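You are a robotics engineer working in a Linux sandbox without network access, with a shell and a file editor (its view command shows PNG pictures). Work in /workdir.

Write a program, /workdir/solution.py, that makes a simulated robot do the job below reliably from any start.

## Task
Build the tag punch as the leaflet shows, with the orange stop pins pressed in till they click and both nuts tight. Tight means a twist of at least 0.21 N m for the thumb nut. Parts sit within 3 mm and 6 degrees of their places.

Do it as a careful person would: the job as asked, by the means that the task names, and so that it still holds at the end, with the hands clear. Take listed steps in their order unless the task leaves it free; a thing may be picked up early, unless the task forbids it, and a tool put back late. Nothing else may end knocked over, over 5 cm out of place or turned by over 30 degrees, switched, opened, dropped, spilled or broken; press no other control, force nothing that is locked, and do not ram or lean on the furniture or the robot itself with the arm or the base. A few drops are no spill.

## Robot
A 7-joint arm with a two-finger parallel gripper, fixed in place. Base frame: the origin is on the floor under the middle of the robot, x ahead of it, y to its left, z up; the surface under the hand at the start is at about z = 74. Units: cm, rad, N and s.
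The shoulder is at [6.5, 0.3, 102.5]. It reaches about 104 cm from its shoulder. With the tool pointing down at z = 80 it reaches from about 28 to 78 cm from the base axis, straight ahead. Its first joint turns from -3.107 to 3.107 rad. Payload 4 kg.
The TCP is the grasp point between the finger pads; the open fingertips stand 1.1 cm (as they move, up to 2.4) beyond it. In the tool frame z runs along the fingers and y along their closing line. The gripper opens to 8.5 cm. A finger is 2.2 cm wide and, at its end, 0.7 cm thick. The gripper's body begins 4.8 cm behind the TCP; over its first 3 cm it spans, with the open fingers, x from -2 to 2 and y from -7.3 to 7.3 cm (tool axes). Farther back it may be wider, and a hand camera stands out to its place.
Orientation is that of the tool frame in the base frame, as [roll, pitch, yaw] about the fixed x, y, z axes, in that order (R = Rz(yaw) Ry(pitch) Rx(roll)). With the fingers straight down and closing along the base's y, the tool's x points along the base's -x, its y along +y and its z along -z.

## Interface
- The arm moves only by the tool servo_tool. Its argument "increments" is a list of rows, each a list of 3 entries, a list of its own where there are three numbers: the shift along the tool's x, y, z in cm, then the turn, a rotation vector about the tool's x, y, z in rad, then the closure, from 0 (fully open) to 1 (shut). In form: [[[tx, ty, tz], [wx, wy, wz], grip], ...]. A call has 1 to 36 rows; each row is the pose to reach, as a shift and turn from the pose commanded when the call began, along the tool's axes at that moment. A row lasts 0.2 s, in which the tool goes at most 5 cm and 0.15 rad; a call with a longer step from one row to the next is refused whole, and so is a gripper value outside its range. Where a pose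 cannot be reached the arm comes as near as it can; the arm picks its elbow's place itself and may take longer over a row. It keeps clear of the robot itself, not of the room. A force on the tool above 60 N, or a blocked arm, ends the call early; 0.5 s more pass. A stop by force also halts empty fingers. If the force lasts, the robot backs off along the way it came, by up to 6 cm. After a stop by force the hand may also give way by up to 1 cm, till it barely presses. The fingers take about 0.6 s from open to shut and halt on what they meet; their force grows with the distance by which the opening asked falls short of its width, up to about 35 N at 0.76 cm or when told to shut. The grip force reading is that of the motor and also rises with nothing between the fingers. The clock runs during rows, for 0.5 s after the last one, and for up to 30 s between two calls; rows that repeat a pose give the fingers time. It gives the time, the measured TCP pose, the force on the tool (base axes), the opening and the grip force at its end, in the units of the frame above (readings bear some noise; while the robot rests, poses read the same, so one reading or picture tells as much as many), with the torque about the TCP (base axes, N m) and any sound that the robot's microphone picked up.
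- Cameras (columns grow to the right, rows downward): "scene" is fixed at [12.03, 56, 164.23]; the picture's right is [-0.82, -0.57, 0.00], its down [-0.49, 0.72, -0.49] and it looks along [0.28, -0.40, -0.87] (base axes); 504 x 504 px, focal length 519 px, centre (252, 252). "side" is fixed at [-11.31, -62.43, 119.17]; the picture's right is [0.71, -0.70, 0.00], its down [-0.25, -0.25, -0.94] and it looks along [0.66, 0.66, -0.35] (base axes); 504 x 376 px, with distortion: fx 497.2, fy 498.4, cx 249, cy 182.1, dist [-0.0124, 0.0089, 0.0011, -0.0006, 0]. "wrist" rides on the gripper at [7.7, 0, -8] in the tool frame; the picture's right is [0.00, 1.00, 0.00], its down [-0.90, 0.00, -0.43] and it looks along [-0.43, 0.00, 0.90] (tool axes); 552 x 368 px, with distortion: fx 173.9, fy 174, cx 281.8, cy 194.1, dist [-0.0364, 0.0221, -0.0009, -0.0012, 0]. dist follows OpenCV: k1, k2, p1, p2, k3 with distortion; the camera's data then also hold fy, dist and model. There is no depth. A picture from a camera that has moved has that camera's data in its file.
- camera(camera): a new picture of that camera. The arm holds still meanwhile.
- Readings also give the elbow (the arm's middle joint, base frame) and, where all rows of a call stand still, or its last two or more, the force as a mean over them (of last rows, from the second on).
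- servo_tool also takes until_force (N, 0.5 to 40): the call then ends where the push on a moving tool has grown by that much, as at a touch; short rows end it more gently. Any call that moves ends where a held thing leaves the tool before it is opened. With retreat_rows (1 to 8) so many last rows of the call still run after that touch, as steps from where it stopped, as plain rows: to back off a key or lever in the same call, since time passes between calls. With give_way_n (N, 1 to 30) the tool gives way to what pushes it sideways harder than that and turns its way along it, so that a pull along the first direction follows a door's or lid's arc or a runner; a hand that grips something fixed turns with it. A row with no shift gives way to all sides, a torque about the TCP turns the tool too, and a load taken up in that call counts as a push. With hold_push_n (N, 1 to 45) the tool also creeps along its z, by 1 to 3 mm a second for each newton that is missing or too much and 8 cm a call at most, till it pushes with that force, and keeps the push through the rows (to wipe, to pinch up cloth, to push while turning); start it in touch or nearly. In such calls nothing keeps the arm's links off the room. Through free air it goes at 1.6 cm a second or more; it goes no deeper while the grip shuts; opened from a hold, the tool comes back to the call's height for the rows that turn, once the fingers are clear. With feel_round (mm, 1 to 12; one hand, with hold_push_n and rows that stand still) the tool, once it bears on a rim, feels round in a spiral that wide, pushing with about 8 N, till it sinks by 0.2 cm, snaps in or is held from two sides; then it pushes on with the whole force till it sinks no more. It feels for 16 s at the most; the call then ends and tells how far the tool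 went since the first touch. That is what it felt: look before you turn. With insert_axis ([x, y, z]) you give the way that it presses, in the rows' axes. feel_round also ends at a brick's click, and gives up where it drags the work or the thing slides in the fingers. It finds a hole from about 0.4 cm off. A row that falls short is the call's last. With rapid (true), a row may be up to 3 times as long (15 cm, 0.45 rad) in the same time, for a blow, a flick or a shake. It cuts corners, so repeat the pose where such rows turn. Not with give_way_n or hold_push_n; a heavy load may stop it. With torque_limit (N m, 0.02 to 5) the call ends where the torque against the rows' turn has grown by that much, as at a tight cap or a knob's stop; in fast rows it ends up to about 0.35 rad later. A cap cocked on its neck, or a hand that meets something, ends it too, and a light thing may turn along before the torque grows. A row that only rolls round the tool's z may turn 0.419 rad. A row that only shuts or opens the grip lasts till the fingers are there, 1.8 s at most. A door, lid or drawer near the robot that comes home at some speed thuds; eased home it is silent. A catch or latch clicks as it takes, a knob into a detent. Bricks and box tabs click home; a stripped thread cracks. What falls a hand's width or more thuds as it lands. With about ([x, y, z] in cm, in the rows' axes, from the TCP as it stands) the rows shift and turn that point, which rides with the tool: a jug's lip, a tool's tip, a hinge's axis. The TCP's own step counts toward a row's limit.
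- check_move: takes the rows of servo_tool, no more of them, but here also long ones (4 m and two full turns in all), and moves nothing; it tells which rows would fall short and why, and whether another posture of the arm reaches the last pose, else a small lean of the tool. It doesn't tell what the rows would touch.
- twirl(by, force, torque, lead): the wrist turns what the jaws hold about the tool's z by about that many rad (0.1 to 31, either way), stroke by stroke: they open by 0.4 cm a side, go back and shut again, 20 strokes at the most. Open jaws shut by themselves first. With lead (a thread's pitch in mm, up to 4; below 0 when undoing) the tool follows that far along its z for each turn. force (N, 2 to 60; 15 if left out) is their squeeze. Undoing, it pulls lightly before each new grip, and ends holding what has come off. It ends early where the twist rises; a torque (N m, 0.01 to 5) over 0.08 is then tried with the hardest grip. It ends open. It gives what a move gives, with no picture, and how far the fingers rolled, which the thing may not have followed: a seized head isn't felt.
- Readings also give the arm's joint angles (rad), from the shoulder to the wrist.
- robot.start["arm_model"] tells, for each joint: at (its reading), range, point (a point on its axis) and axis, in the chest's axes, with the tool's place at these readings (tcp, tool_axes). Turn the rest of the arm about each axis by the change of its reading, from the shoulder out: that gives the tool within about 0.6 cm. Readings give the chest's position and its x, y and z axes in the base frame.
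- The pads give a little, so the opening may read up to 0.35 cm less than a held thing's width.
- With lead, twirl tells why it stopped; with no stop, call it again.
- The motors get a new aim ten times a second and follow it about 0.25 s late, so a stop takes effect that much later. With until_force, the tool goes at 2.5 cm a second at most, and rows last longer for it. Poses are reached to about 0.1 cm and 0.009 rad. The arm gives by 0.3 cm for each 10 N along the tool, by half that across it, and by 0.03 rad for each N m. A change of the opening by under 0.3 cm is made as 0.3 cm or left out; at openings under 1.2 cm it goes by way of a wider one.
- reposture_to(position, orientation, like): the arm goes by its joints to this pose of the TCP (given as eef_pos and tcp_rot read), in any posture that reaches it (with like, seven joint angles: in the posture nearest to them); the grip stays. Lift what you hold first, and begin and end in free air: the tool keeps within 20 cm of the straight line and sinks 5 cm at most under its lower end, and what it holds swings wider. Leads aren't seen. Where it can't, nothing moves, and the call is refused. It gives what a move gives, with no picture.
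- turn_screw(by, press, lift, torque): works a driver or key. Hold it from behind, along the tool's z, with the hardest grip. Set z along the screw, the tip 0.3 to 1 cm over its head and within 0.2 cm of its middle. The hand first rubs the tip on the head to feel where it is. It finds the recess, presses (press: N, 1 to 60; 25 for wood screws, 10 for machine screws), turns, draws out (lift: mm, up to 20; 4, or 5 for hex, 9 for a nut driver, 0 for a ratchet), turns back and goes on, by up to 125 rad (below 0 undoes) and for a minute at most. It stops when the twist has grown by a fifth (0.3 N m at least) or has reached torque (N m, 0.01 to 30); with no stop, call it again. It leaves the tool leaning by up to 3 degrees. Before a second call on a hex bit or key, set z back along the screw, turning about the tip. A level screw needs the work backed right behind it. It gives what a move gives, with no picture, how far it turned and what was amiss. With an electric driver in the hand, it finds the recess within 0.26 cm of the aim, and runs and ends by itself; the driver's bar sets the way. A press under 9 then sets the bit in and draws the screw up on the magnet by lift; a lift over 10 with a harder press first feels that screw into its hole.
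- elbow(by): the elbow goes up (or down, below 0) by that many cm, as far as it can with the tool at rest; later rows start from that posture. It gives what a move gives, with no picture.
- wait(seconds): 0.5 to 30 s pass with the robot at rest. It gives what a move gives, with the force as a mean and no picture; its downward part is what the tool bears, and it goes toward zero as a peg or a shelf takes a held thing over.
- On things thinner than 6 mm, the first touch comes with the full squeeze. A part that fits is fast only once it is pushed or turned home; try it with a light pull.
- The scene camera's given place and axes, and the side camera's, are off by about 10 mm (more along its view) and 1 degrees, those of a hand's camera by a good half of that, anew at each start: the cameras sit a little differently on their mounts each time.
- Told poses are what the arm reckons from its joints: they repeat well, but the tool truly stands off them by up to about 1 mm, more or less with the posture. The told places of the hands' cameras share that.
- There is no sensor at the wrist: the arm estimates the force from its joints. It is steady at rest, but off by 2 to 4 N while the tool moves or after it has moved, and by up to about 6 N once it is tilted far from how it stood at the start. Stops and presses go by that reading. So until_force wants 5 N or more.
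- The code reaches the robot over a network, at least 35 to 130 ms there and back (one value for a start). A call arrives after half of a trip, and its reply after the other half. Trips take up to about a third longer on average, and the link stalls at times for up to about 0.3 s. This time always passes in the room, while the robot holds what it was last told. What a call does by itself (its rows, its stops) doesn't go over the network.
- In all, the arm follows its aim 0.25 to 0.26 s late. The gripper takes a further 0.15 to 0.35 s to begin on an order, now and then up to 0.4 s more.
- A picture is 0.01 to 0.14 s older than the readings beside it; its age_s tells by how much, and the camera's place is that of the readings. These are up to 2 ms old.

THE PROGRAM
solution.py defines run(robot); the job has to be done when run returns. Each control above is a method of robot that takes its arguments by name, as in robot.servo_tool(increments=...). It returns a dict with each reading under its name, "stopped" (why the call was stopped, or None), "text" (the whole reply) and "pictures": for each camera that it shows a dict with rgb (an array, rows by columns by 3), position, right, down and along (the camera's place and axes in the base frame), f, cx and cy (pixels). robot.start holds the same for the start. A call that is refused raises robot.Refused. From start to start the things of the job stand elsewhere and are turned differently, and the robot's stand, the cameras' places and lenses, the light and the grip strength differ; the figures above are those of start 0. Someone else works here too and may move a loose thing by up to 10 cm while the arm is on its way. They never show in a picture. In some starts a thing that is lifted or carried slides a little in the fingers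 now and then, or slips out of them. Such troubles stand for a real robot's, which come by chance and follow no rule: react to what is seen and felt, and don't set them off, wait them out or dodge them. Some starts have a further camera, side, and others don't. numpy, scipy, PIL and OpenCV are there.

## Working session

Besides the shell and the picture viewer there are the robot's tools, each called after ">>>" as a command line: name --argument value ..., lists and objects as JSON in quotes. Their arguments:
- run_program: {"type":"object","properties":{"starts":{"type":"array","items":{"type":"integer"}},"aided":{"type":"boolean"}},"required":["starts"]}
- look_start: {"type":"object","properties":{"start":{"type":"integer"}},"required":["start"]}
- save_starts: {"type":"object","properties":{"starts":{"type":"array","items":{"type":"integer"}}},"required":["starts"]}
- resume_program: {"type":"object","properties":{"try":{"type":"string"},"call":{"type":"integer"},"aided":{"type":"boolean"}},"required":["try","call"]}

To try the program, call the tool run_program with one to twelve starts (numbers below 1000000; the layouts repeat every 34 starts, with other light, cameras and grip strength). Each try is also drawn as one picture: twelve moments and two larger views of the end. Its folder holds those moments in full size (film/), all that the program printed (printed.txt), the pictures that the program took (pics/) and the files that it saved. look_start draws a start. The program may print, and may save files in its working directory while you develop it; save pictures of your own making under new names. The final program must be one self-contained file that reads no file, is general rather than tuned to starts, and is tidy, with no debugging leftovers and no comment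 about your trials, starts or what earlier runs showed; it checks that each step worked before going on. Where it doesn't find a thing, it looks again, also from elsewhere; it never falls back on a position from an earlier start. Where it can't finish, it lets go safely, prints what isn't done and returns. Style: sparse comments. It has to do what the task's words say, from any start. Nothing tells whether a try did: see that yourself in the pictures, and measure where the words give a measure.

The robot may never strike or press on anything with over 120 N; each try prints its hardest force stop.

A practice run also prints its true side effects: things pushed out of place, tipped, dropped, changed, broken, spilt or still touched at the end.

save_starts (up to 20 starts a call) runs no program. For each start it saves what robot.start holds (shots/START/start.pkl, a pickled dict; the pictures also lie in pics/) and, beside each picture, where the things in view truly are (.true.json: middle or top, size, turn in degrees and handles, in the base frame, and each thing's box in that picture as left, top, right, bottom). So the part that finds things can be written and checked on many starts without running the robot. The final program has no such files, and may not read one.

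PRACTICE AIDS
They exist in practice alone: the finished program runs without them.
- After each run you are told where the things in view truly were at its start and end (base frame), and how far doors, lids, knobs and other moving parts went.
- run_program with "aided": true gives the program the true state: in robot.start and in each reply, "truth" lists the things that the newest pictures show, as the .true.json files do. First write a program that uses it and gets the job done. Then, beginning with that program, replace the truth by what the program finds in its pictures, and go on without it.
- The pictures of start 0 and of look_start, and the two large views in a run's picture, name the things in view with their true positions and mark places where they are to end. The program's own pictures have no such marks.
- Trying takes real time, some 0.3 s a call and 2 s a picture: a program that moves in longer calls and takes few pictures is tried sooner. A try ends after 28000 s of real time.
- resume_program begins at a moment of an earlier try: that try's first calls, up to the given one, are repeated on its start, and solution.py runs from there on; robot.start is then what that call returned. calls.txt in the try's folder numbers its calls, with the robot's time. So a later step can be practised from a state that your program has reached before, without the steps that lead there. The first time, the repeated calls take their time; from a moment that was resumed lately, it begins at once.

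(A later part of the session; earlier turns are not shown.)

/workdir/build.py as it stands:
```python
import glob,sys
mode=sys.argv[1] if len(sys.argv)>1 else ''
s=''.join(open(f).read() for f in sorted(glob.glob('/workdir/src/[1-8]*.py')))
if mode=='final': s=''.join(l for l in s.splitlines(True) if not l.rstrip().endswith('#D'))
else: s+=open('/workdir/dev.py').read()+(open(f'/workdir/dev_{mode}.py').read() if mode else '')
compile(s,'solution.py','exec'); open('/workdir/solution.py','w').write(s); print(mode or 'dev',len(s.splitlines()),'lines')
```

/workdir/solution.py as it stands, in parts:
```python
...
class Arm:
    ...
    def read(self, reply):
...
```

```bash
cd /workdir && python3 build.py && python3 -c "import ast;ast.parse(open('solution.py').read())" && tail -5 solution.py | cut -c1-150 && cp -r src bak/src_033 && df -h /workdir | tail -1 && du -sh runs
```

```text
dev 1933 lines
    finally:
        note('\nEND real %.0f s, calls %d, MB %d' % (_time.time() - t0, len(_tape), __import__('resource').getrusage(0).ru_maxrss / 1024))
        _tf.close(); _pickle.dump(_snaps, open('snaps.pkl', 'wb')); _pickle.dump(_states, open('states.pkl', 'wb'))
_SIG = {0: [12.03, 56.0, 164.23], 1: [63.21, -36.69, 148.88], 2: [40.22, -23.82, 167.94], 3: [-2.1, 71.96, 163.16], 4: [-16.23, 34.62, 166.87], 5: [66
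def start_of(robot): return min(_SIG, key=lambda s: np.abs(np.array(_SIG[s]) - robot.start["pictures"]["scene"]["position"]).sum())
/dev/vda        252G   12G   70G  15% /
9.6G	runs
```

>>> run_program --starts '[78,79,80,81,82,83,84,85]'

```text
start 78: the program ran to its end; ended at 1507 s after 770 calls; force stops 0; side effects: none; picture: runs/033_start78/film.png
truly, at the start (base frame, cm): punch base middle [44.8, 46.9, 80.1], turned -48.0 degrees; die plate middle [15.0, 71.3, 75.6], turned 40.0 degrees; stripper plate middle [60.6, 27.8, 75.6], turned 43.0 degrees; punch plate middle [10.0, 77.2, 75.6], turned 40.0 degrees; head plate middle [71.8, 27.0, 75.7], turned 31.0 degrees; die button middle [29.0, 50.5, 74.9], turned 14.0 degrees; hole punch middle [60.4, 9.9, 76.4], turned 126.0 degrees; die button middle [29.7, 41.4, 74.9], turned 57.0 degrees; hole punch middle [43.2, 36.6, 76.4], turned 111.0 degrees; die button middle [26.2, 35.9, 74.9], turned 123.0 degrees; hole punch middle [61.2, 48.0, 76.4], turned 79.0 degrees; spacer collar middle [24.2, 58.4, 74.4], turned -104.0 degrees; rubber spring middle [52.0, 54.2, 75.2], turned 56.0 degrees; washer middle [32.0, 73.3, 75.3], turned -31.0 degrees; spacer collar middle [20.4, 51.3, 74.4], turned 114.0 degrees; rubber spring middle [29.6, 82.1, 75.2], turned 42.0 degrees
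truly, at the end (base frame, cm): punch base middle [44.8, 46.9, 80.1], turned -48.0 degrees; die plate middle [44.4, 46.4, 76.6], turned 132.0 degrees; stripper plate middle [44.3, 46.5, 78.2], turned 132.0 degrees; punch plate middle [44.4, 46.5, 81.4], turned 132.0 degrees; head plate middle [44.3, 46.4, 83.3], turned 132.0 degrees; die button middle [44.4, 46.5, 76.1], turned 24.0 degrees; hole punch middle [47.2, 43.5, 80.4], turned -163.0 degrees; die button middle [41.5, 49.6, 76.1], turned -36.0 degrees; hole punch middle [41.6, 49.6, 80.4], turned 145.0 degrees; die button middle [47.2, 43.4, 76.1], turned 175.0 degrees; hole punch middle [44.4, 46.4, 80.4], turned 76.0 degrees; spacer collar middle [39.1, 52.3, 77.4], turned -136.0 degrees; rubber spring middle [39.1, 52.3, 79.8], turned 55.0 degrees; washer middle [49.6, 40.7, 84.1], turned -64.0 degrees; spacer collar middle [49.6, 40.8, 77.4], turned 90.0 degrees; rubber spring middle [49.6, 40.7, 79.8], turned 39.0 degrees
Setback: the stripper plate slipped out of the fingers.
Setback: the hole punch slipped out of the fingers.
Setback: the thumb nut slipped out of the fingers.
The tag punch is built.

start 79: the program ran to its end; ended at 1164 s after 606 calls; force stops 1, the hardest at 60 N; side effects: none; picture: runs/033_start79/film.png
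truly, at the start (base frame, cm): punch base middle [33.9, 47.4, 80.1], turned -49.0 degrees; die plate middle [5.8, 67.8, 75.6], turned 40.0 degrees; stripper plate middle [54.1, 29.1, 75.6], turned 54.0 degrees; punch plate middle [0.8, 73.8, 75.6], turned 40.0 degrees; head plate middle [64.9, 21.0, 75.3], turned 73.0 degrees; die button middle [20.6, 38.1, 74.9], turned 124.0 degrees; hole punch middle [29.2, 28.5, 76.4], turned 17.0 degrees; die button middle [42.3, 56.4, 74.9], turned 163.0 degrees; hole punch middle [50.5, 47.3, 76.4], turned -96.0 degrees; die button middle [23.6, 57.6, 74.9], turned 126.0 degrees; hole punch middle [31.1, 32.4, 76.4], turned 10.0 degrees; spacer collar middle [25.4, 41.6, 74.4], turned -73.0 degrees; rubber spring middle [11.8, 59.2, 75.2], turned 18.0 degrees; washer middle [25.2, 72.0, 75.3], turned -51.0 degrees; spacer collar middle [13.8, 47.8, 74.4], turned -25.0 degrees; rubber spring middle [16.0, 67.9, 75.2], turned 128.0 degrees
truly, at the end (base frame, cm): punch base middle [33.9, 47.4, 80.1], turned -49.0 degrees; die plate middle [33.5, 47.0, 76.6], turned 131.0 degrees; stripper plate middle [33.4, 47.1, 78.2], turned 131.0 degrees; punch plate middle [33.4, 47.1, 81.4], turned 131.0 degrees; head plate middle [33.4, 47.1, 83.3], turned 131.0 degrees; die button middle [36.2, 43.9, 76.1], turned 167.0 degrees; hole punch middle [36.1, 43.9, 80.4], turned 53.0 degrees; die button middle [30.7, 50.2, 76.1], turned 67.0 degrees; hole punch middle [33.4, 47.1, 80.3], turned -104.0 degrees; die button middle [33.4, 47.0, 76.1], turned 102.0 degrees; hole punch middle [30.7, 50.2, 80.3], turned 51.0 degrees; spacer collar middle [28.3, 52.9, 77.4], turned -96.0 degrees; rubber spring middle [28.3, 52.9, 79.8],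 turned -34.0 degrees; washer middle [38.5, 41.2, 84.1], turned -68.0 degrees; spacer collar middle [38.6, 41.2, 77.4], turned -66.0 degrees; rubber spring middle [38.5, 41.2, 79.8], turned 50.0 degrees
The tag punch is built.

start 80: the program ran to its end; ended at 1488 s after 748 calls; force stops 0; side effects: none; picture: runs/033_start80/film.png
truly, at the start (base frame, cm): punch base middle [32.4, 34.7, 80.1], turned -135.0 degrees; die plate middle [12.1, 66.5, 75.6], turned 34.0 degrees; stripper plate middle [51.3, 21.8, 75.6], turned 44.0 degrees; punch plate middle [7.7, 73.0, 75.6], turned 34.0 degrees; head plate middle [67.2, 13.9, 74.6], turned 53.0 degrees; die button middle [15.9, 56.8, 74.9], turned 96.0 degrees; hole punch middle [20.4, 35.2, 76.4], turned -59.0 degrees; die button middle [12.3, 37.0, 74.9], turned -22.0 degrees; hole punch middle [48.7, 42.1, 76.4], turned -8.0 degrees; die button middle [42.3, 13.3, 74.9], turned -136.0 degrees; hole punch middle [44.4, 46.4, 76.4], turned -84.0 degrees; spacer collar middle [8.5, 52.5, 74.4], turned -109.0 degrees; rubber spring middle [28.5, 44.8, 75.2], turned -178.0 degrees; washer middle [24.7, 62.1, 75.3], turned -63.0 degrees; spacer collar middle [14.1, 47.8, 74.4], turned -36.0 degrees; rubber spring middle [24.9, 39.7, 75.2], turned -99.0 degrees
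truly, at the end (base frame, cm): punch base middle [32.4, 34.7, 80.1], turned -135.0 degrees; die plate middle [32.0, 35.1, 76.6], turned 45.0 degrees; stripper plate middle [32.0, 35.1, 78.2], turned 45.0 degrees; punch plate middle [32.0, 35.1, 81.4], turned 45.0 degrees; head plate middle [32.0, 35.1, 83.3], turned 45.0 degrees; die button middle [32.0, 35.1, 76.1], turned 123.0 degrees; hole punch middle [34.9, 38.1, 80.3], turned -45.0 degrees; die button middle [34.9, 38.0, 76.1], turned 110.0 degrees; hole punch middle [29.0, 32.2, 80.4], turned 36.0 degrees; die button middle [29.0, 32.1, 76.1], turned -40.0 degrees; hole punch middle [32.0, 35.2, 80.3], turned -8.0 degrees; spacer collar middle [26.4, 29.6, 77.4], turned -71.0 degrees; rubber spring middle [26.4, 29.6, 79.8], turned -118.0 degrees; washer middle [26.4, 29.6, 84.1], turned 24.0 degrees; spacer collar middle [37.5, 40.6, 77.4], turned 18.0 degrees; rubber spring middle [37.5, 40.6, 79.8], turned -41.0 degrees
Setback: the die button slipped out of the fingers.
Setback: the die button slipped out of the fingers.
The tag punch is built.

start 81: the program ran to its end; ended at 1188 s after 599 calls; force stops 0; side effects: none; picture: runs/033_start81/film.png
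truly, at the start (base frame, cm): punch base middle [39.2, 48.0, 80.1], turned -42.0 degrees; die plate middle [7.2, 70.0, 75.6], turned 47.0 degrees; stripper plate middle [55.7, 25.2, 75.6], turned 31.0 degrees; punch plate middle [1.4, 75.3, 75.6], turned 47.0 degrees; head plate middle [61.7, 19.2, 75.8], turned -138.0 degrees; die button middle [27.9, 27.6, 74.9], turned -55.0 degrees; hole punch middle [23.9, 35.7, 76.4], turned -99.0 degrees; die button middle [11.0, 47.4, 74.9], turned -135.0 degrees; hole punch middle [45.0, 55.5, 76.4], turned 37.0 degrees; die button middle [16.3, 41.8, 74.9], turned 0.0 degrees; hole punch middle [55.2, 45.6, 76.4], turned 159.0 degrees; spacer collar middle [27.7, 67.7, 74.4], turned -86.0 degrees; rubber spring middle [16.2, 53.8, 75.2], turned -133.0 degrees; washer middle [19.2, 64.2, 75.3], turned -58.0 degrees; spacer collar middle [26.4, 32.4, 74.4], turned 142.0 degrees; rubber spring middle [24.2, 44.0, 75.2], turned -144.0 degrees
truly, at the end (base frame, cm): punch base middle [39.2, 48.0, 80.1], turned -42.0 degrees; die plate middle [38.7, 47.5, 76.6], turned 138.0 degrees; stripper plate middle [38.8, 47.6, 78.2], turned 138.0 degrees; punch plate middle [38.8, 47.6, 81.4], turned 138.0 degrees; head plate middle [38.7, 47.5, 83.3], turned -42.0 degrees; die button middle [35.7, 50.3, 76.1], turned -128.0 degrees; hole punch middle [41.9, 44.8, 80.4], turned -67.0 degrees; die button middle [41.9, 44.8, 76.1], turned -117.0 degrees; die button middle [38.8, 47.5, 76.1], turned 0.0 degrees; hole punch middle [38.8, 47.6, 80.4], turned 162.0 degrees; spacer collar middle [44.6, 42.3, 77.4], turned -119.0 degrees; rubber spring middle [44.6, 42.3, 79.8], turned -160.0 degrees; washer middle [44.7, 42.3, 84.1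], turned -40.0 degrees; spacer collar middle [33.0, 52.7, 77.4], turned 97.0 degrees; rubber spring middle [33.0, 52.7, 79.8], turned -171.0 degrees; washer middle [33.0, 52.7, 84.1], turned -40.0 degrees
The tag punch is built.

start 82: the program ran to its end; ended at 1149 s after 591 calls; force stops 0; side effects: none; picture: runs/033_start82/film.png
truly, at the start (base frame, cm): punch base middle [59.8, 7.0, 80.1], turned -91.0 degrees; die plate middle [59.1, 37.6, 75.6], turned 4.0 degrees; stripper plate middle [65.9, -24.9, 75.6], turned -9.0 degrees; punch plate middle [58.5, 45.4, 75.6], turned 4.0 degrees; head plate middle [58.7, -37.9, 75.2], turned -39.0 degrees; die button middle [43.1, 6.1, 74.9], turned 161.0 degrees; hole punch middle [68.2, 0.8, 76.4], turned 129.0 degrees; die button middle [48.4, -5.8, 74.9], turned -175.0 degrees; hole punch middle [46.6, 19.4, 76.4], turned 148.0 degrees; die button middle [45.4, 36.6, 74.9], turned 89.0 degrees; hole punch middle [57.6, -6.1, 76.4], turned 170.0 degrees; spacer collar middle [49.1, 52.5, 74.4], turned 163.0 degrees; rubber spring middle [41.4, 28.0, 75.2], turned -165.0 degrees; washer middle [70.3, 30.5, 75.3], turned -79.0 degrees; spacer collar middle [58.6, 29.4, 74.4], turned 79.0 degrees; rubber spring middle [70.8, 6.5, 75.2], turned 51.0 degrees
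truly, at the end (base frame, cm): punch base middle [59.8, 7.0, 80.1], turned -91.0 degrees; die plate middle [59.2, 7.0, 76.6], turned 89.0 degrees; stripper plate middle [59.2, 7.0, 78.2], turned 90.0 degrees; punch plate middle [59.2, 6.9, 81.4], turned 89.0 degrees; head plate middle [59.1, 7.0, 83.3], turned 89.0 degrees; die button middle [59.2, 11.1, 76.1], turned 71.0 degrees; hole punch middle [59.3, 11.1, 80.4], turned 172.0 degrees; die button middle [59.2, 6.9, 76.1], turned -140.0 degrees; hole punch middle [59.2, 2.8, 80.4], turned 164.0 degrees; die button middle [59.1, 2.8, 76.1], turned 117.0 degrees; hole punch middle [59.2, 6.9, 80.4], turned 124.0 degrees; spacer collar middle [59.1, -0.8, 77.4], turned 114.0 degrees; rubber spring middle [59.1, -0.9, 79.8], turned 150.0 degrees; washer middle [59.1, -0.9, 84.1], turned -97.0 degrees; spacer collar middle [59.3, 14.8, 77.4], turned 41.0 degrees; rubber spring middle [59.3, 14.8, 79.8], turned 36.0 degrees
The tag punch is built.

start 83: the program ran to its end; ended at 1236 s after 599 calls; force stops 0; side effects: none; picture: runs/033_start83/film.png
truly, at the start (base frame, cm): punch base middle [44.9, -4.7, 80.1], turned 86.0 degrees; die plate middle [40.1, 26.7, 75.6], turned -35.0 degrees; stripper plate middle [56.8, -35.9, 75.6], turned -19.0 degrees; punch plate middle [44.6, 33.1, 75.6], turned -35.0 degrees; head plate middle [36.2, -44.3, 74.6], turned -23.0 degrees; die button middle [28.1, -4.6, 74.9], turned 14.0 degrees; hole punch middle [69.7, -29.3, 76.4], turned 55.0 degrees; die button middle [52.1, 14.3, 74.9], turned -106.0 degrees; hole punch middle [52.6, -7.1, 76.4], turned -141.0 degrees; die button middle [56.6, -14.6, 74.9], turned 133.0 degrees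; hole punch middle [27.6, -15.8, 76.4], turned 145.0 degrees; spacer collar middle [59.1, 25.6, 74.4], turned 160.0 degrees; rubber spring middle [33.0, 8.2, 75.2], turned 12.0 degrees; washer middle [63.3, 8.6, 75.3], turned -114.0 degrees; spacer collar middle [32.9, -18.8, 74.4], turned 77.0 degrees; rubber spring middle [38.4, 13.9, 75.2], turned -123.0 degrees
truly, at the end (base frame, cm): punch base middle [44.9, -4.7, 80.1], turned 86.0 degrees; die plate middle [45.5, -4.8, 76.6], turned -94.0 degrees; stripper plate middle [45.5, -4.8, 78.2], turned -94.0 degrees; punch plate middle [45.5, -4.8, 81.4], turned -94.0 degrees; head plate middle [45.5, -4.7, 83.3], turned -94.0 degrees; die button middle [45.5, -4.8, 76.1], turned -13.0 degrees; hole punch middle [45.8, -0.6, 80.4], turned 124.0 degrees; die button middle [45.7, -0.6, 76.1], turned 160.0 degrees; hole punch middle [45.3, -8.9, 80.3], turned -175.0 degrees; die button middle [45.2, -8.9, 76.1], turned -142.0 degrees; hole punch middle [45.5, -4.8, 80.3], turned 170.0 degrees; spacer collar middle [46.0, 3.0, 77.4], turned 134.0 degrees; rubber spring middle [45.0, -12.6, 79.8], turned -7.0 degrees; washer middle [46.0, 3.1, 84.1], turned -91.0 degrees; spacer collar middle [45.0, -12.5, 77.4], turned 99.0 degrees; rubber spring middle [46.0, 3.0, 79.8], turned -158.0 degrees
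The tag punch is built.

start 84: the program ran to its end; ended at 1721 s after 881 calls; force stops 0; side effects: none; picture: runs/033_start84/film.png
truly, at the start (base frame, cm): punch base middle [50.6, -1.8, 80.1], turned 171.0 degrees; die plate middle [43.1, 26.3, 75.6], turned -4.0 degrees; stripper plate middle [45.1, -32.8, 75.6], turned 10.0 degrees; punch plate middle [43.7, 34.1, 75.6], turned -4.0 degrees; head plate middle [44.2, -45.0, 75.2], turned -130.0 degrees; die button middle [34.6, 16.8, 74.9], turned 172.0 degrees; hole punch middle [63.3, -17.4, 76.4], turned 10.0 degrees; die button middle [32.9, 9.0, 74.9], turned 148.0 degrees; hole punch middle [30.9, -5.8, 76.4], turned 21.0 degrees; die button middle [35.2, -21.2, 74.9], turned -160.0 degrees; hole punch middle [36.2, -2.9, 76.4], turned -108.0 degrees; spacer collar middle [29.5, 15.7, 74.4], turned 168.0 degrees; rubber spring middle [65.4, 29.0, 75.2], turned 168.0 degrees; washer middle [55.4, 17.4, 75.3], turned -66.0 degrees; spacer collar middle [29.7, 33.4, 74.4], turned -162.0 degrees; rubber spring middle [39.0, 9.5, 75.2], turned 91.0 degrees
truly, at the end (base frame, cm): punch base middle [50.6, -1.8, 80.1], turned 171.0 degrees; die plate middle [50.8, -1.2, 76.6], turned -9.0 degrees; stripper plate middle [50.8, -1.2, 78.2], turned -9.0 degrees; punch plate middle [50.8, -1.2, 81.4], turned -9.0 degrees; head plate middle [50.8, -1.2, 83.3], turned -9.0 degrees; die button middle [50.7, -1.2, 76.1], turned -152.0 degrees; hole punch middle [50.7, -1.1, 80.4], turned 92.0 degrees; die button middle [54.9, -1.9, 76.1], turned 138.0 degrees; hole punch middle [46.7, -0.5, 80.4], turned 70.0 degrees; die button middle [46.6, -0.5, 76.1], turned -110.0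 degrees; hole punch middle [54.9, -1.8, 80.4], turned -65.0 degrees; spacer collar middle [58.4, -2.5, 77.4], turned -161.0 degrees; rubber spring middle [43.0, 0.1, 79.8], turned -158.0 degrees; spacer collar middle [43.1, 0.0, 77.4], turned -163.0 degrees; rubber spring middle [58.4, -2.4, 79.8], turned 141.0 degrees; washer middle [58.5, -2.4, 84.1], turned -16.0 degrees
Setback: the die button is not where it was seen.
Setback: the fingers met something on the way to the head plate.
Setback: the fingers met something on the way to the head plate.
Setback: the thumb nut slipped out of the fingers.
Setback: the thumb nut slipped out of the fingers.
The tag punch is built.

start 85: the program ran to its end; ended at 2315 s after 1253 calls; force stops 0; side effects: none; picture: runs/033_start85/film.png
truly, at the start (base frame, cm): punch base middle [64.7, 19.9, 80.1], turned -90.0 degrees; die plate middle [53.0, 48.6, 75.6], turned 2.0 degrees; stripper plate middle [60.6, -13.6, 75.6], turned 11.0 degrees; punch plate middle [52.8, 56.4, 75.6], turned 2.0 degrees; head plate middle [63.9, -21.6, 75.8], turned 172.0 degrees; die button middle [75.5, 5.3, 74.9], turned 77.0 degrees; hole punch middle [56.1, 11.5, 76.4], turned -159.0 degrees; die button middle [50.2, 22.4, 74.9], turned -54.0 degrees; hole punch middle [48.0, 7.7, 76.4], turned 101.0 degrees; die button middle [46.7, 16.3, 74.9], turned -32.0 degrees; hole punch middle [46.7, -22.3, 76.4], turned 70.0 degrees; spacer collar middle [75.4, 48.6, 74.4], turned -81.0 degrees; rubber spring middle [65.5, 33.8, 75.2], turned -174.0 degrees; washer middle [74.0, 42.2, 75.3], turned -108.0 degrees; spacer collar middle [47.7, 26.5, 74.4], turned 0.0 degrees; rubber spring middle [55.4, 42.0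, 75.2], turned 164.0 degrees
truly, at the end (base frame, cm): punch base middle [64.7, 19.9, 80.1], turned -90.0 degrees; die plate middle [53.0, 48.6, 75.6], turned 2.0 degrees; stripper plate middle [60.6, -13.6, 75.6], turned 11.0 degrees; punch plate middle [52.8, 56.4, 75.6], turned 2.0 degrees; head plate middle [63.9, -21.6, 75.8], turned 172.0 degrees; die button middle [64.1, 19.9, 76.1], turned 108.0 degrees; hole punch middle [56.1, 11.5, 76.4], turned -159.0 degrees; die button middle [64.1, 24.0, 76.1], turned -155.0 degrees; hole punch middle [48.0, 7.7, 76.4], turned 101.0 degrees; die button middle [64.1, 15.7, 76.1], turned -142.0 degrees; hole punch middle [46.7, -22.3, 76.4], turned 70.0 degrees; spacer collar middle [75.4, 48.6, 74.4], turned -81.0 degrees; rubber spring middle [65.5, 33.8, 75.2], turned -174.0 degrees; washer middle [74.0, 42.2, 75.3], turned -108.0 degrees; spacer collar middle [47.7, 26.5, 74.4], turned 0.0 degrees; rubber spring middle [55.4, 42.0, 75.2], turned 164.0 degrees
Setback: the die button slipped out of the fingers.
Setback: the die button slipped out of the fingers.
Setback: a stop pin is nowhere to be seen.
Setback: a stop pin is nowhere to be seen.
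Setback: a stop pin is nowhere to be seen.
Setback: a stop pin is nowhere to be seen.
Setback: a stop pin is nowhere to be seen.
Setback: a stop pin is nowhere to be seen.
Setback: a stop pin is nowhere to be seen.
Setback: a stop pin is nowhere to be seen.
Setback: a stop pin is nowhere to be seen.
Setback: a stop pin is nowhere to be seen.
Not done: stop pin, die plate, spacer collar, spacer collar, stripper plate, rubber spring, rubber spring, punch plate, hole punch, hole punch, hole punch, head plate, washer, washer, thumb nut, thumb nut, tightening the nuts
```

```bash
cd /workdir && cut -c1-400 runs/033_start85/log.txt | head -120
```

```text
recover t0 #0 base [0.47, 0.89, 0.27, 0.26, 0.34, 0.32, 0.23, 0.19, 0.16, 0.16] [64.006 19.776 74.014] -1.566
leaflet 0.80 [80.8 17.7 74.6] -1.5
base[0.85 [-0.02  0.19] -0.002] mount [ 0.135 -0.519  0.164] [-0.014 -0.006  0.008]
leaflet 0.88 [81.1 17.8 74.5] -1.5
   pin block 0.86/0.31;   washer stand 0.80/0.45;   die plate 0.91/0.85 0.54/0.45;   stripper plate 0.93/0.26;   punch plate 0.86/0.67 0.14/0.34;   head plate 0.95/0.74 0.50/0.56;   die button 0.86/0.83 0.82/0.84 0.80/0.70 0.23/0.39;   stop pin 0.86/0.30 0.19/0.28 0.00/0.29;   spacer collar 0.93/0.94 0.94/0.70 0.47/0.79;   rubber spring 0.92/0.84 0.92/0.72 0.39/0.52;   hole punch 0.95/0.89 0.96/0.

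die button t50 #30 unwind [0.716, 1.026, 1.025, 0.955, -0.82, 1.508, -1.817]
at [50.3 22.4 74. ] lean 0.0/0.0 along 0.0 gap 0.70 twist 0.1 [0.90 [0.   0.03 0.  ]] [0.92 [-0.  0.  0.]] [0.85 [-0.  0.  0.]] open 1.6 held [-0.02  0.   -0.03]
  spin 0.26 twist -1.7 hold[0.64 [0.02 0.03 0.  ] [-0.002 -0.016 -0.   ] | 0.72 [ 0.03  0.04 -0.04] -0.07] base[0.88 [-0.05  0.02] 0.001] base[0.91 [0.02 0.  ] 0.000] (-0.2 0.1 -2.7 F1)->1.68 F[-2. -1.  0.] seen[0.86 1.00 [ 0.01 -0.02 -0.04]] 
die button t98 #54 at [75.6  5.2 74. ] lean 0.0/0.0 along 0.0 gap 0.70 twist -0.1 [0.87 [-0.01  0.06  0.  ]] [0.87 [ 0.01 -0.   -0.  ]] [0.82 [ 0.01 -0.   -0.  ]] open 1.56 held [0.   0.   0.05]
  spin 2.09 twist 0.2 hold[0.50 [-0.02  0.02 -0.  ] [-0.005  0.011  0.   ] | 0.39 [-0.08  0.01 -0.03] 0.08] base[0.86 [-0.03 -0.02] -0.001] base[0.87 [ 0.03 -0.02] 0.000] (0.0 0.2 -3.0 F-1)->1.66 F[-2. -1. -1.] seen[0.84 1.00 [-0.  0.  0.]] 
die button t126 #76 at [46.7 16.2 74. ] lean 0.0/0.0 along 0.0 gap 0.70 twist -0.1 [0.87 [0.04 0.05 0.  ]] [0.89 [ 0.01 -0.    0.  ]] [0.83 [ 0.01 -0.01  0.  ]] open 1.6 held [ 0.01  0.   -0.02]
  spin 2.88 twist 1.1 {#87 heard: thud stopped in row 7: the held thing left the tool; the commanded pose is now the measured one} 
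  SETBACK #88 the die button slipped out of the fingers ['mean force: [-3.15, -0.68, 0.24]']

recover t143 #88 base [0.91, 0.9] [64.149 19.786 73.933] -1.566
leaflet 0.86 [81.1 17.9 74.4] -1.5
base[0.88 [-0.01  0.01] -0.001] mount [ 0.135 -0.519  0.164] [-0.014 -0.006  0.008]
seen[0.34 0.13 [-0.01 -0.01  0.04]] leaflet 0.86 [81.1 17.8 74.4] -1.5
   pin block 0.91/0.27;   washer stand 0.86/0.42 0.46/0.25;   die plate 0.95/0.86 0.54/0.52;   stripper plate 0.94/0.29;   punch plate 0.87/0.65 0.16/0.31;   head plate 0.97/0.84 0.46/0.56;   die button 0.57/0.87 0.20/0.46;   stop pin 0.26/0.29 0.24/0.25 0.00/0.30;   spacer collar 0.92/0.92 0.96/0.57 0.39/0.71;   rubber spring 0.91/0.83 0.88/0.67 0.47/0.51;   hole punch 0.96/0.87 0.95/0.84 0.95/0.

die button t194 #119 leads 0.86[46.6 14.8 74.9] 0.79[57.3 48.8 75.9] 0.76[53.1 48.5 75.9] 0.57[64.3 11.8 81.4] 0.74[48.8 48.5 75.9] 0.58[64.3 27.5 76.9]

  search at [46.6 14.8 74.9] #120
   made out 0.67 [53.2 10.1 75.4] -> 0.64 [53.43 10.08 74.79] [-0.46  0.89 -0.  ] True
   made out 0.40 [54.5 22.7 79.9] -> 0.24 [54.81 22.83 79.54] [0.66 0.01 0.75] False
   made out 0.34 [38.6  9.6 74.9] -> 0.26 [38.46  9.48 74.86] [-0.99 -0.03  0.16] True
at [53.8  9.3 74.8] lean 0.3/0.0 along 0.3 gap 0.70 twist 0.3 [0.67 [ 0.   -0.01 -0.  ]] [0.67 [-0.   -0.01 -0.  ]] [0.67 [ 0.  0. -0.]] open 1.8 held [0.02 0.   0.02]

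  set down at [50.5 19.4 74.8] tilt 1.6 twist 1.6 down -0.01 F[-3. -2.  7.]
   made out 0.78 [51.3 19.4 75.4] -> 0.99 [51.45 19.48 74.79] [-0.92 -0.38  0.  ] True
   made out 0.41 [59.3 21.7 78.9] -> 0.10 [59.21 21.75 78.77] [-0.37  0.04  0.93] False
   made out 0.35 [59.3 25.1 78.9] -> 0.11 [58.83 25.25 79.23] [ 0.93 -0.04  0.37] False
at [52.3 19.8 74.8] lean 0.3/1.3 along 0.4 gap 0.70 twist -0.0 [0.86 [ 0.    0.01 -0.  ]] [0.78 [-0.  0.  0.]] [0.71 [-0.    0.01  0.  ]] open 1.6 held [ 0.02  0.   -0.03]

  set down at [44.3 35.2 74.8] tilt 1.6 twist 0.0 down 0.01 F[-2. -3.  5.]
   made out 0.82 [44.8 35.7 74.9] -> 0.93 [44.96 35.82 74.79] [0.74 0.67 0.  ] True
   made out 0.26 [43.4 36.5 78.9] -> 0.13 [43.57 36.58 78.43] [-0.57  0.36  0.73] False
   made out 0.26 [46.9 35.  79.9] -> 0.11 [46.93 35.04 80.05] [ 0.75 -0.12  0.65] False
at [44.3 35.2 74.8] lean 0.5/1.1 along 0.1 gap 0.70 twist -0.0 [0.84 [-0.    0.01 -0.  ]] [0.79 [-0.01  0.01 -0.  ]] [0.74 [ 0. -0. -0.]] open 1.6 held [-0.05  0.    0.01]

  set down at [45.  35.8 74.1] tilt 0.0 twist -1.5 hold[0.80 [0.04 0.01 0.  ] [-0.007  0.011  0.   ] | 0.80 [0.02 0.01 0.05] 0.01] down 0.03 F[-2. -2.  3.]
at [45.  35.8 74.1] lean 0.0/0.0 along 0.0 gap 0.70 twist 0.1 [0.88 [-0.01 -0.1  -0.  ]] [0.88 [-0.    0.01 -0.  ]] [0.81 [ 0.01  0.02 -0.  ]] open 1.56 held [-0.03  0.    0.01]
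  spin 2.88 twist 1.0 {#221 stopped in row 4: the held thing left the tool; the commanded pose is now the measured one} 
  SETBACK #222 the die button slipped out of the fingers ['mean force: [-1.67, 0.5, -1.53]']

recover t395 #222 base [0.92, 0.91] [64.153 19.798 73.935] -1.567
leaflet 0.83 [81.2 17.9 74.3] -1.5
base[0.89 [-0.01 -0.  ] 0.000] mount [ 0.135 -0.519  0.164] [-0.014 -0.006  0.008]
seen[0.55 0.00 [-0.03  0.01 -0.65]] leaflet 0.85 [81.2 17.9 74.3] -1.5
   pin block;   washer stand 0.85/0.45;   die plate 0.93/0.85 0.52/0.48;   stripper plate 0.35/0.31;   punch plate 0.84/0.64 0.17/0.37;   head plate 0.99/0.68 0.50/0.52;   die button 0.83/0.77 0.41/0.45;   stop pin 0.18/0.26 0.18/0.26 0.14/0.30;   spacer collar 0.85/0.91 0.97/0.51 0.47/0.72;   rubber spring 0.93/0.83 0.90/0.79 0.38/0.52;   hole punch 0.98/0.89 0.98/0.83 0.96/0.87 0.41/0.42;   wash

die button t446 #253 leads 0.84[48.  38.9 75.4] 0.73[49.  48.4 75.9] 0.77[57.2 48.6 75.9] 0.74[53.  48.6 75.9] 0.59[64.2 27.6 76.9] 0.60[54.  56.4 78.9]

  search at [48.1 38.9 74.9] #254
   made out 0.78 [48.  38.8 75.9] -> 0.86 [48.09 38.9  74.89] [-0.  0.  1.] True
   made out 0.33 [47.1 45.6 75.9] -> 0.29 [46.88 45.89 75.69] [-0.01 -0.39  0.92] True
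   made out 0.31 [43.5 46.8 74.9] -> 0.51 [44.15 47.33 75.12] [-0.97 -0.19  0.16] True
at [48.1 38.9 74. ] lean 0.0/0.0 along 0.0 gap 0.70 twist 0.0 [0.88 [0.02 0.02 0.  ]] [0.87 [ 0.01  0.02 -0.  ]] [0.81 [ 0.  0. -0.]] open 1.56 held [0.02 0.   0.06]
  spin 2.88 twist 1.1 hold[0.53 [-0.02 -0.01 -0.  ] [-0.001  0.021  0.   ] | 0.53 [-0.06 -0.01 -0.05] 0.03] base[0.95 [-0.   -0.03] 0.000] base[0.88 [-0.02  0.03] -0.000] (0.4 -0.1 -2.6 F-2)->1.69 F[-2. -0. -2.] seen[0.82 1.00 [-0.    0.01 -0.05]] 
stop pin t501 #284 base [0.91, 0.9] [64.151 19.804 73.927] -1.567
leaflet 0.82 [81.  17.9 74.5] -1.5
base[0.87 [-0.01  0.02] 0.000] mount [ 0.135 -0.519  0.164] [-0.014 -0.006  0.008]
leaflet 0.84 [81.1 17.9 74.5] -1.5
   pin block 0.91/0.25;   washer stand 0.85/0.45;   die plate 0.96/0.85 0.53/0.43;   stripper plate;   punch plate 0.86/0.66 0.15/0.34;   head plate 0.98/0.77 0.48/0.55;   stop pin 0.89/0.29 0.16/0.29 0.00/0.28;   spacer collar 0.89/0.92 0.98/0.68 0.48/0.82;   rubber spring 0.92/0.85 0.92/0.74 0.40/0.52;   hole punch 0.95/0.89 0.98/0.84 0.95/0.85 0.58/0.43;   washer 0.84/0.86 0.83/0.87 0.46/0.43; 
at [71.2 -3.7 77.6] lean 0.0/0.0 along 0.0 gap 0.70 twist 0.1 [0.96 [0.08 0.04 0.  ]] [0.91 [ 0.03 -0.03 -0.  ]] [0.79 [ 0.02  0.01 -0.  ]] open 1.4 held [-0.    0.    0.02]
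  spin 1.57 twist -0.4 hold[0.91 [-0.04  0.01 -0.  ] [-0.     0.019 -0.   ] | 0.91 [-0.06  0.01 -0.01] 0.03] base[0.93 [-0.   -0.02] 0.000] base[1.00 [-0.03  0.03] -0.000] <-0.01 0.02 -0.17 F[-1. -0.  2.]><-0.02 0.01 -0.21 F[-1.  0.  5.]><0.01 0.02 -0.29 F[-2.  0.  7.]><0.00 0.02 -0.37 F[-4. -1. 10.]><0.06 0.02 -0.41 F[-4. -1. 12.]>{#338 heard: snap} <0.02 0.02 -0.81 F[0. 1. 8.]>(0.5 0.4 -8.1 F10)
stop pin t598 #342 base [0.91, 0.9] [64.115 19.798 73.943] -1.567
leaflet 0.88 [81.2 17.9 74.3] -1.5
base[0.85 [-0.    0.04] -0.001] mount [ 0.135 -0.519  0.164] [-0.014 -0.006  0.008]
leaflet 0.90 [81.2 17.9 74.3] -1.5
   pin block;   washer stand 0.86/0.43 0.10/0.29;   die plate 0.96/0.85 0.51/0.52;   stripper plate 0.92/0.27;   punch plate 0.89/0.66 0.08/0.38;   head plate 0.92/0.84 0.49/0.55;   stop pin 0.27/0.27 0.14/0.25;   spacer collar 0.88/0.94 0.98/0.63 0.35/0.73;   rubber spring 0.93/0.82 0.88/0.66 0.40/0.52;   hole punch 0.98/0.83 0.95/0.88 0.94/0.86 0.31/0.46;   washer 0.84/0.88 0.82/0.86 0.28/0.39; 
leads 0.49[68.8 23.8 74.7] 0.47[67.3 23.3 78.7] 0.34[68.3 22.6 76.2] 0.32[67.5 24.8 77.7] 0.31[30.8  6.8 80.2] 0.36[28.   2.3 74.7]

  search at [68.8 23.8 74.7] #374
shank 0.00 0.66   made out 0.48 [67.8 23.6 79.2] -> 0.45 [67.78 23.62 78.66] [ 0.13  0.29 -0.95] True
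shank 0.00 0.34   made out 0.30 [67.7 24.5 77.2] -> 0.69 [67.92 23.83 76.44] [ 0.27 -0.33 -0.91] False
shank 0.00 0.00   made out 0.21 [68.3 22.7 77.2] -> 0.16 [68.42 22.9  76.49] [ 0.37 -0.81 -0.46] True

  search at [30.8  6.8 80.2] #382

  search at [28.   2.3 74.7] #390

  search at [25.   9.3 76.2] #398

  search at [27.3 -2.7 76.2] #406

  search at [ 29.  -10.4  77.2] #414

  search at [95.8 59.3 79.2] #422
shank 0.00 0.00   made out 0.38 [91.1 51.3 77.2] -> 0.02 [91.01 51.53 77.09] [0.28 0.23 0.93] False
shank 0.00 0.00   made out 0.34 [92.1 51.3 78.7] -> 0.17 [91.86 51.45 78.91] [-0.31 -0.   -0.95] False
shank 0.00 0.00   made out 0.26 [93.8 51.3 75.7] -> 0.02 [93.85 51.46 75.94] [-0.78 -0.54 -0.32] False

  search at [112.5 -28.2  78.2] #430
shank 1.00 0.00   made out 0.35 [111.  -36.2  74.7] -> 0.01 [110.92 -36.19  74.69] [ 0.71 -0.7   0.  ] True
shank 0.00 0.00   made out 0.27 [104.5 -31.8  75.7] -> 0.08 [104.59 -31.69  75.71] [-0.96  0.29  0.05] False
shank 1.00 1.00   made out 0.26 [110.1 -36.2  76.2] -> 0.00 [110.11 -36.07  76.16] [-0.01 -0.03 -1.  ] False

  SETBACK #436 a stop pin is nowhere to be seen []

recover t768 #436 base [0.92, 0.92] [64.129 19.803 73.968] -1.568
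leaflet 0.78 [81.1 17.9 74.4] -1.5
base[0.89 [0.01 0.03] 0.000] mount [ 0.135 -0.519  0.164] [-0.014 -0.006  0.008]
seen[0.07 0.00 [ 0.   -0.01 -0.15]] leaflet 0.90 [81.1 17.8 74.4] -1.5
   pin block;   washer stand 0.85/0.45;   die plate 0.97/0.85 0.51/0.48;   stripper plate 0.95/0.30 0.20/0.39;   punch plate 0.89/0.64 0.16/0.37;   head plate 0.96/0.75 0.46/0.53;   stop pin 0.79/0.35 0.28/0.27;   spacer collar 0.94/0.91 0.96/0.49 0.48/0.77;   rubber spring 0.95/0.85 0.93/0.79 0.42/0.52;   hole punch 0.97/0.87 0.98/0.84 0.96/0.85 0.48/0.40;   washer 0.87/0.88 0.86/0.87 0.43/0.42; 

stop pin t823 #467 leads 0.47[66.8 23.8 78.7] 0.48[68.5 23.8 74.7] 0.31[68.  22.8 76.7] 0.29[67.5 24.8 76.2] 0.36[66.8 -3.7 78.7] 0.31[79.5 37.8 79.7]

  search at [66.6 -3.7 79.3] #468
shank 0.00 0.00   made out 0.60 [66.6 -3.8 79.7] -> 0.78 [66.71 -3.76 79.18] [-0. -0.  1.] False
shank 0.00 0.00   made out 0.19 [65.2 -5.6 76.2] -> 0.17 [65.28 -5.43 76.3 ] [0.36 0.26 0.89] False
shank 0.00 0.00   made out 0.19 [67.5 -1.8 76.2] -> 0.19 [67.39 -1.98 76.22] [0.37 0.14 0.92] False

  search at [64.8 19.8 75.1] #476
shank 0.07 0.28   made out 0.49 [69.2 21.1 88.2] -> 0.13 [69.21 21.13 88.29] [ 1.   -0.   -0.07] False
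shank 0.00 0.12   made out 0.48 [67.7 23.5 79.2] -> 0.46 [67.9  23.82 77.5 ] [ 0. -0.  1.] False
shank 0.00 0.00   made out 0.32 [67.3 24.3 77.7] -> 0.34 [67.87 23.84 77.04] [-0.  0.  1.] False
```

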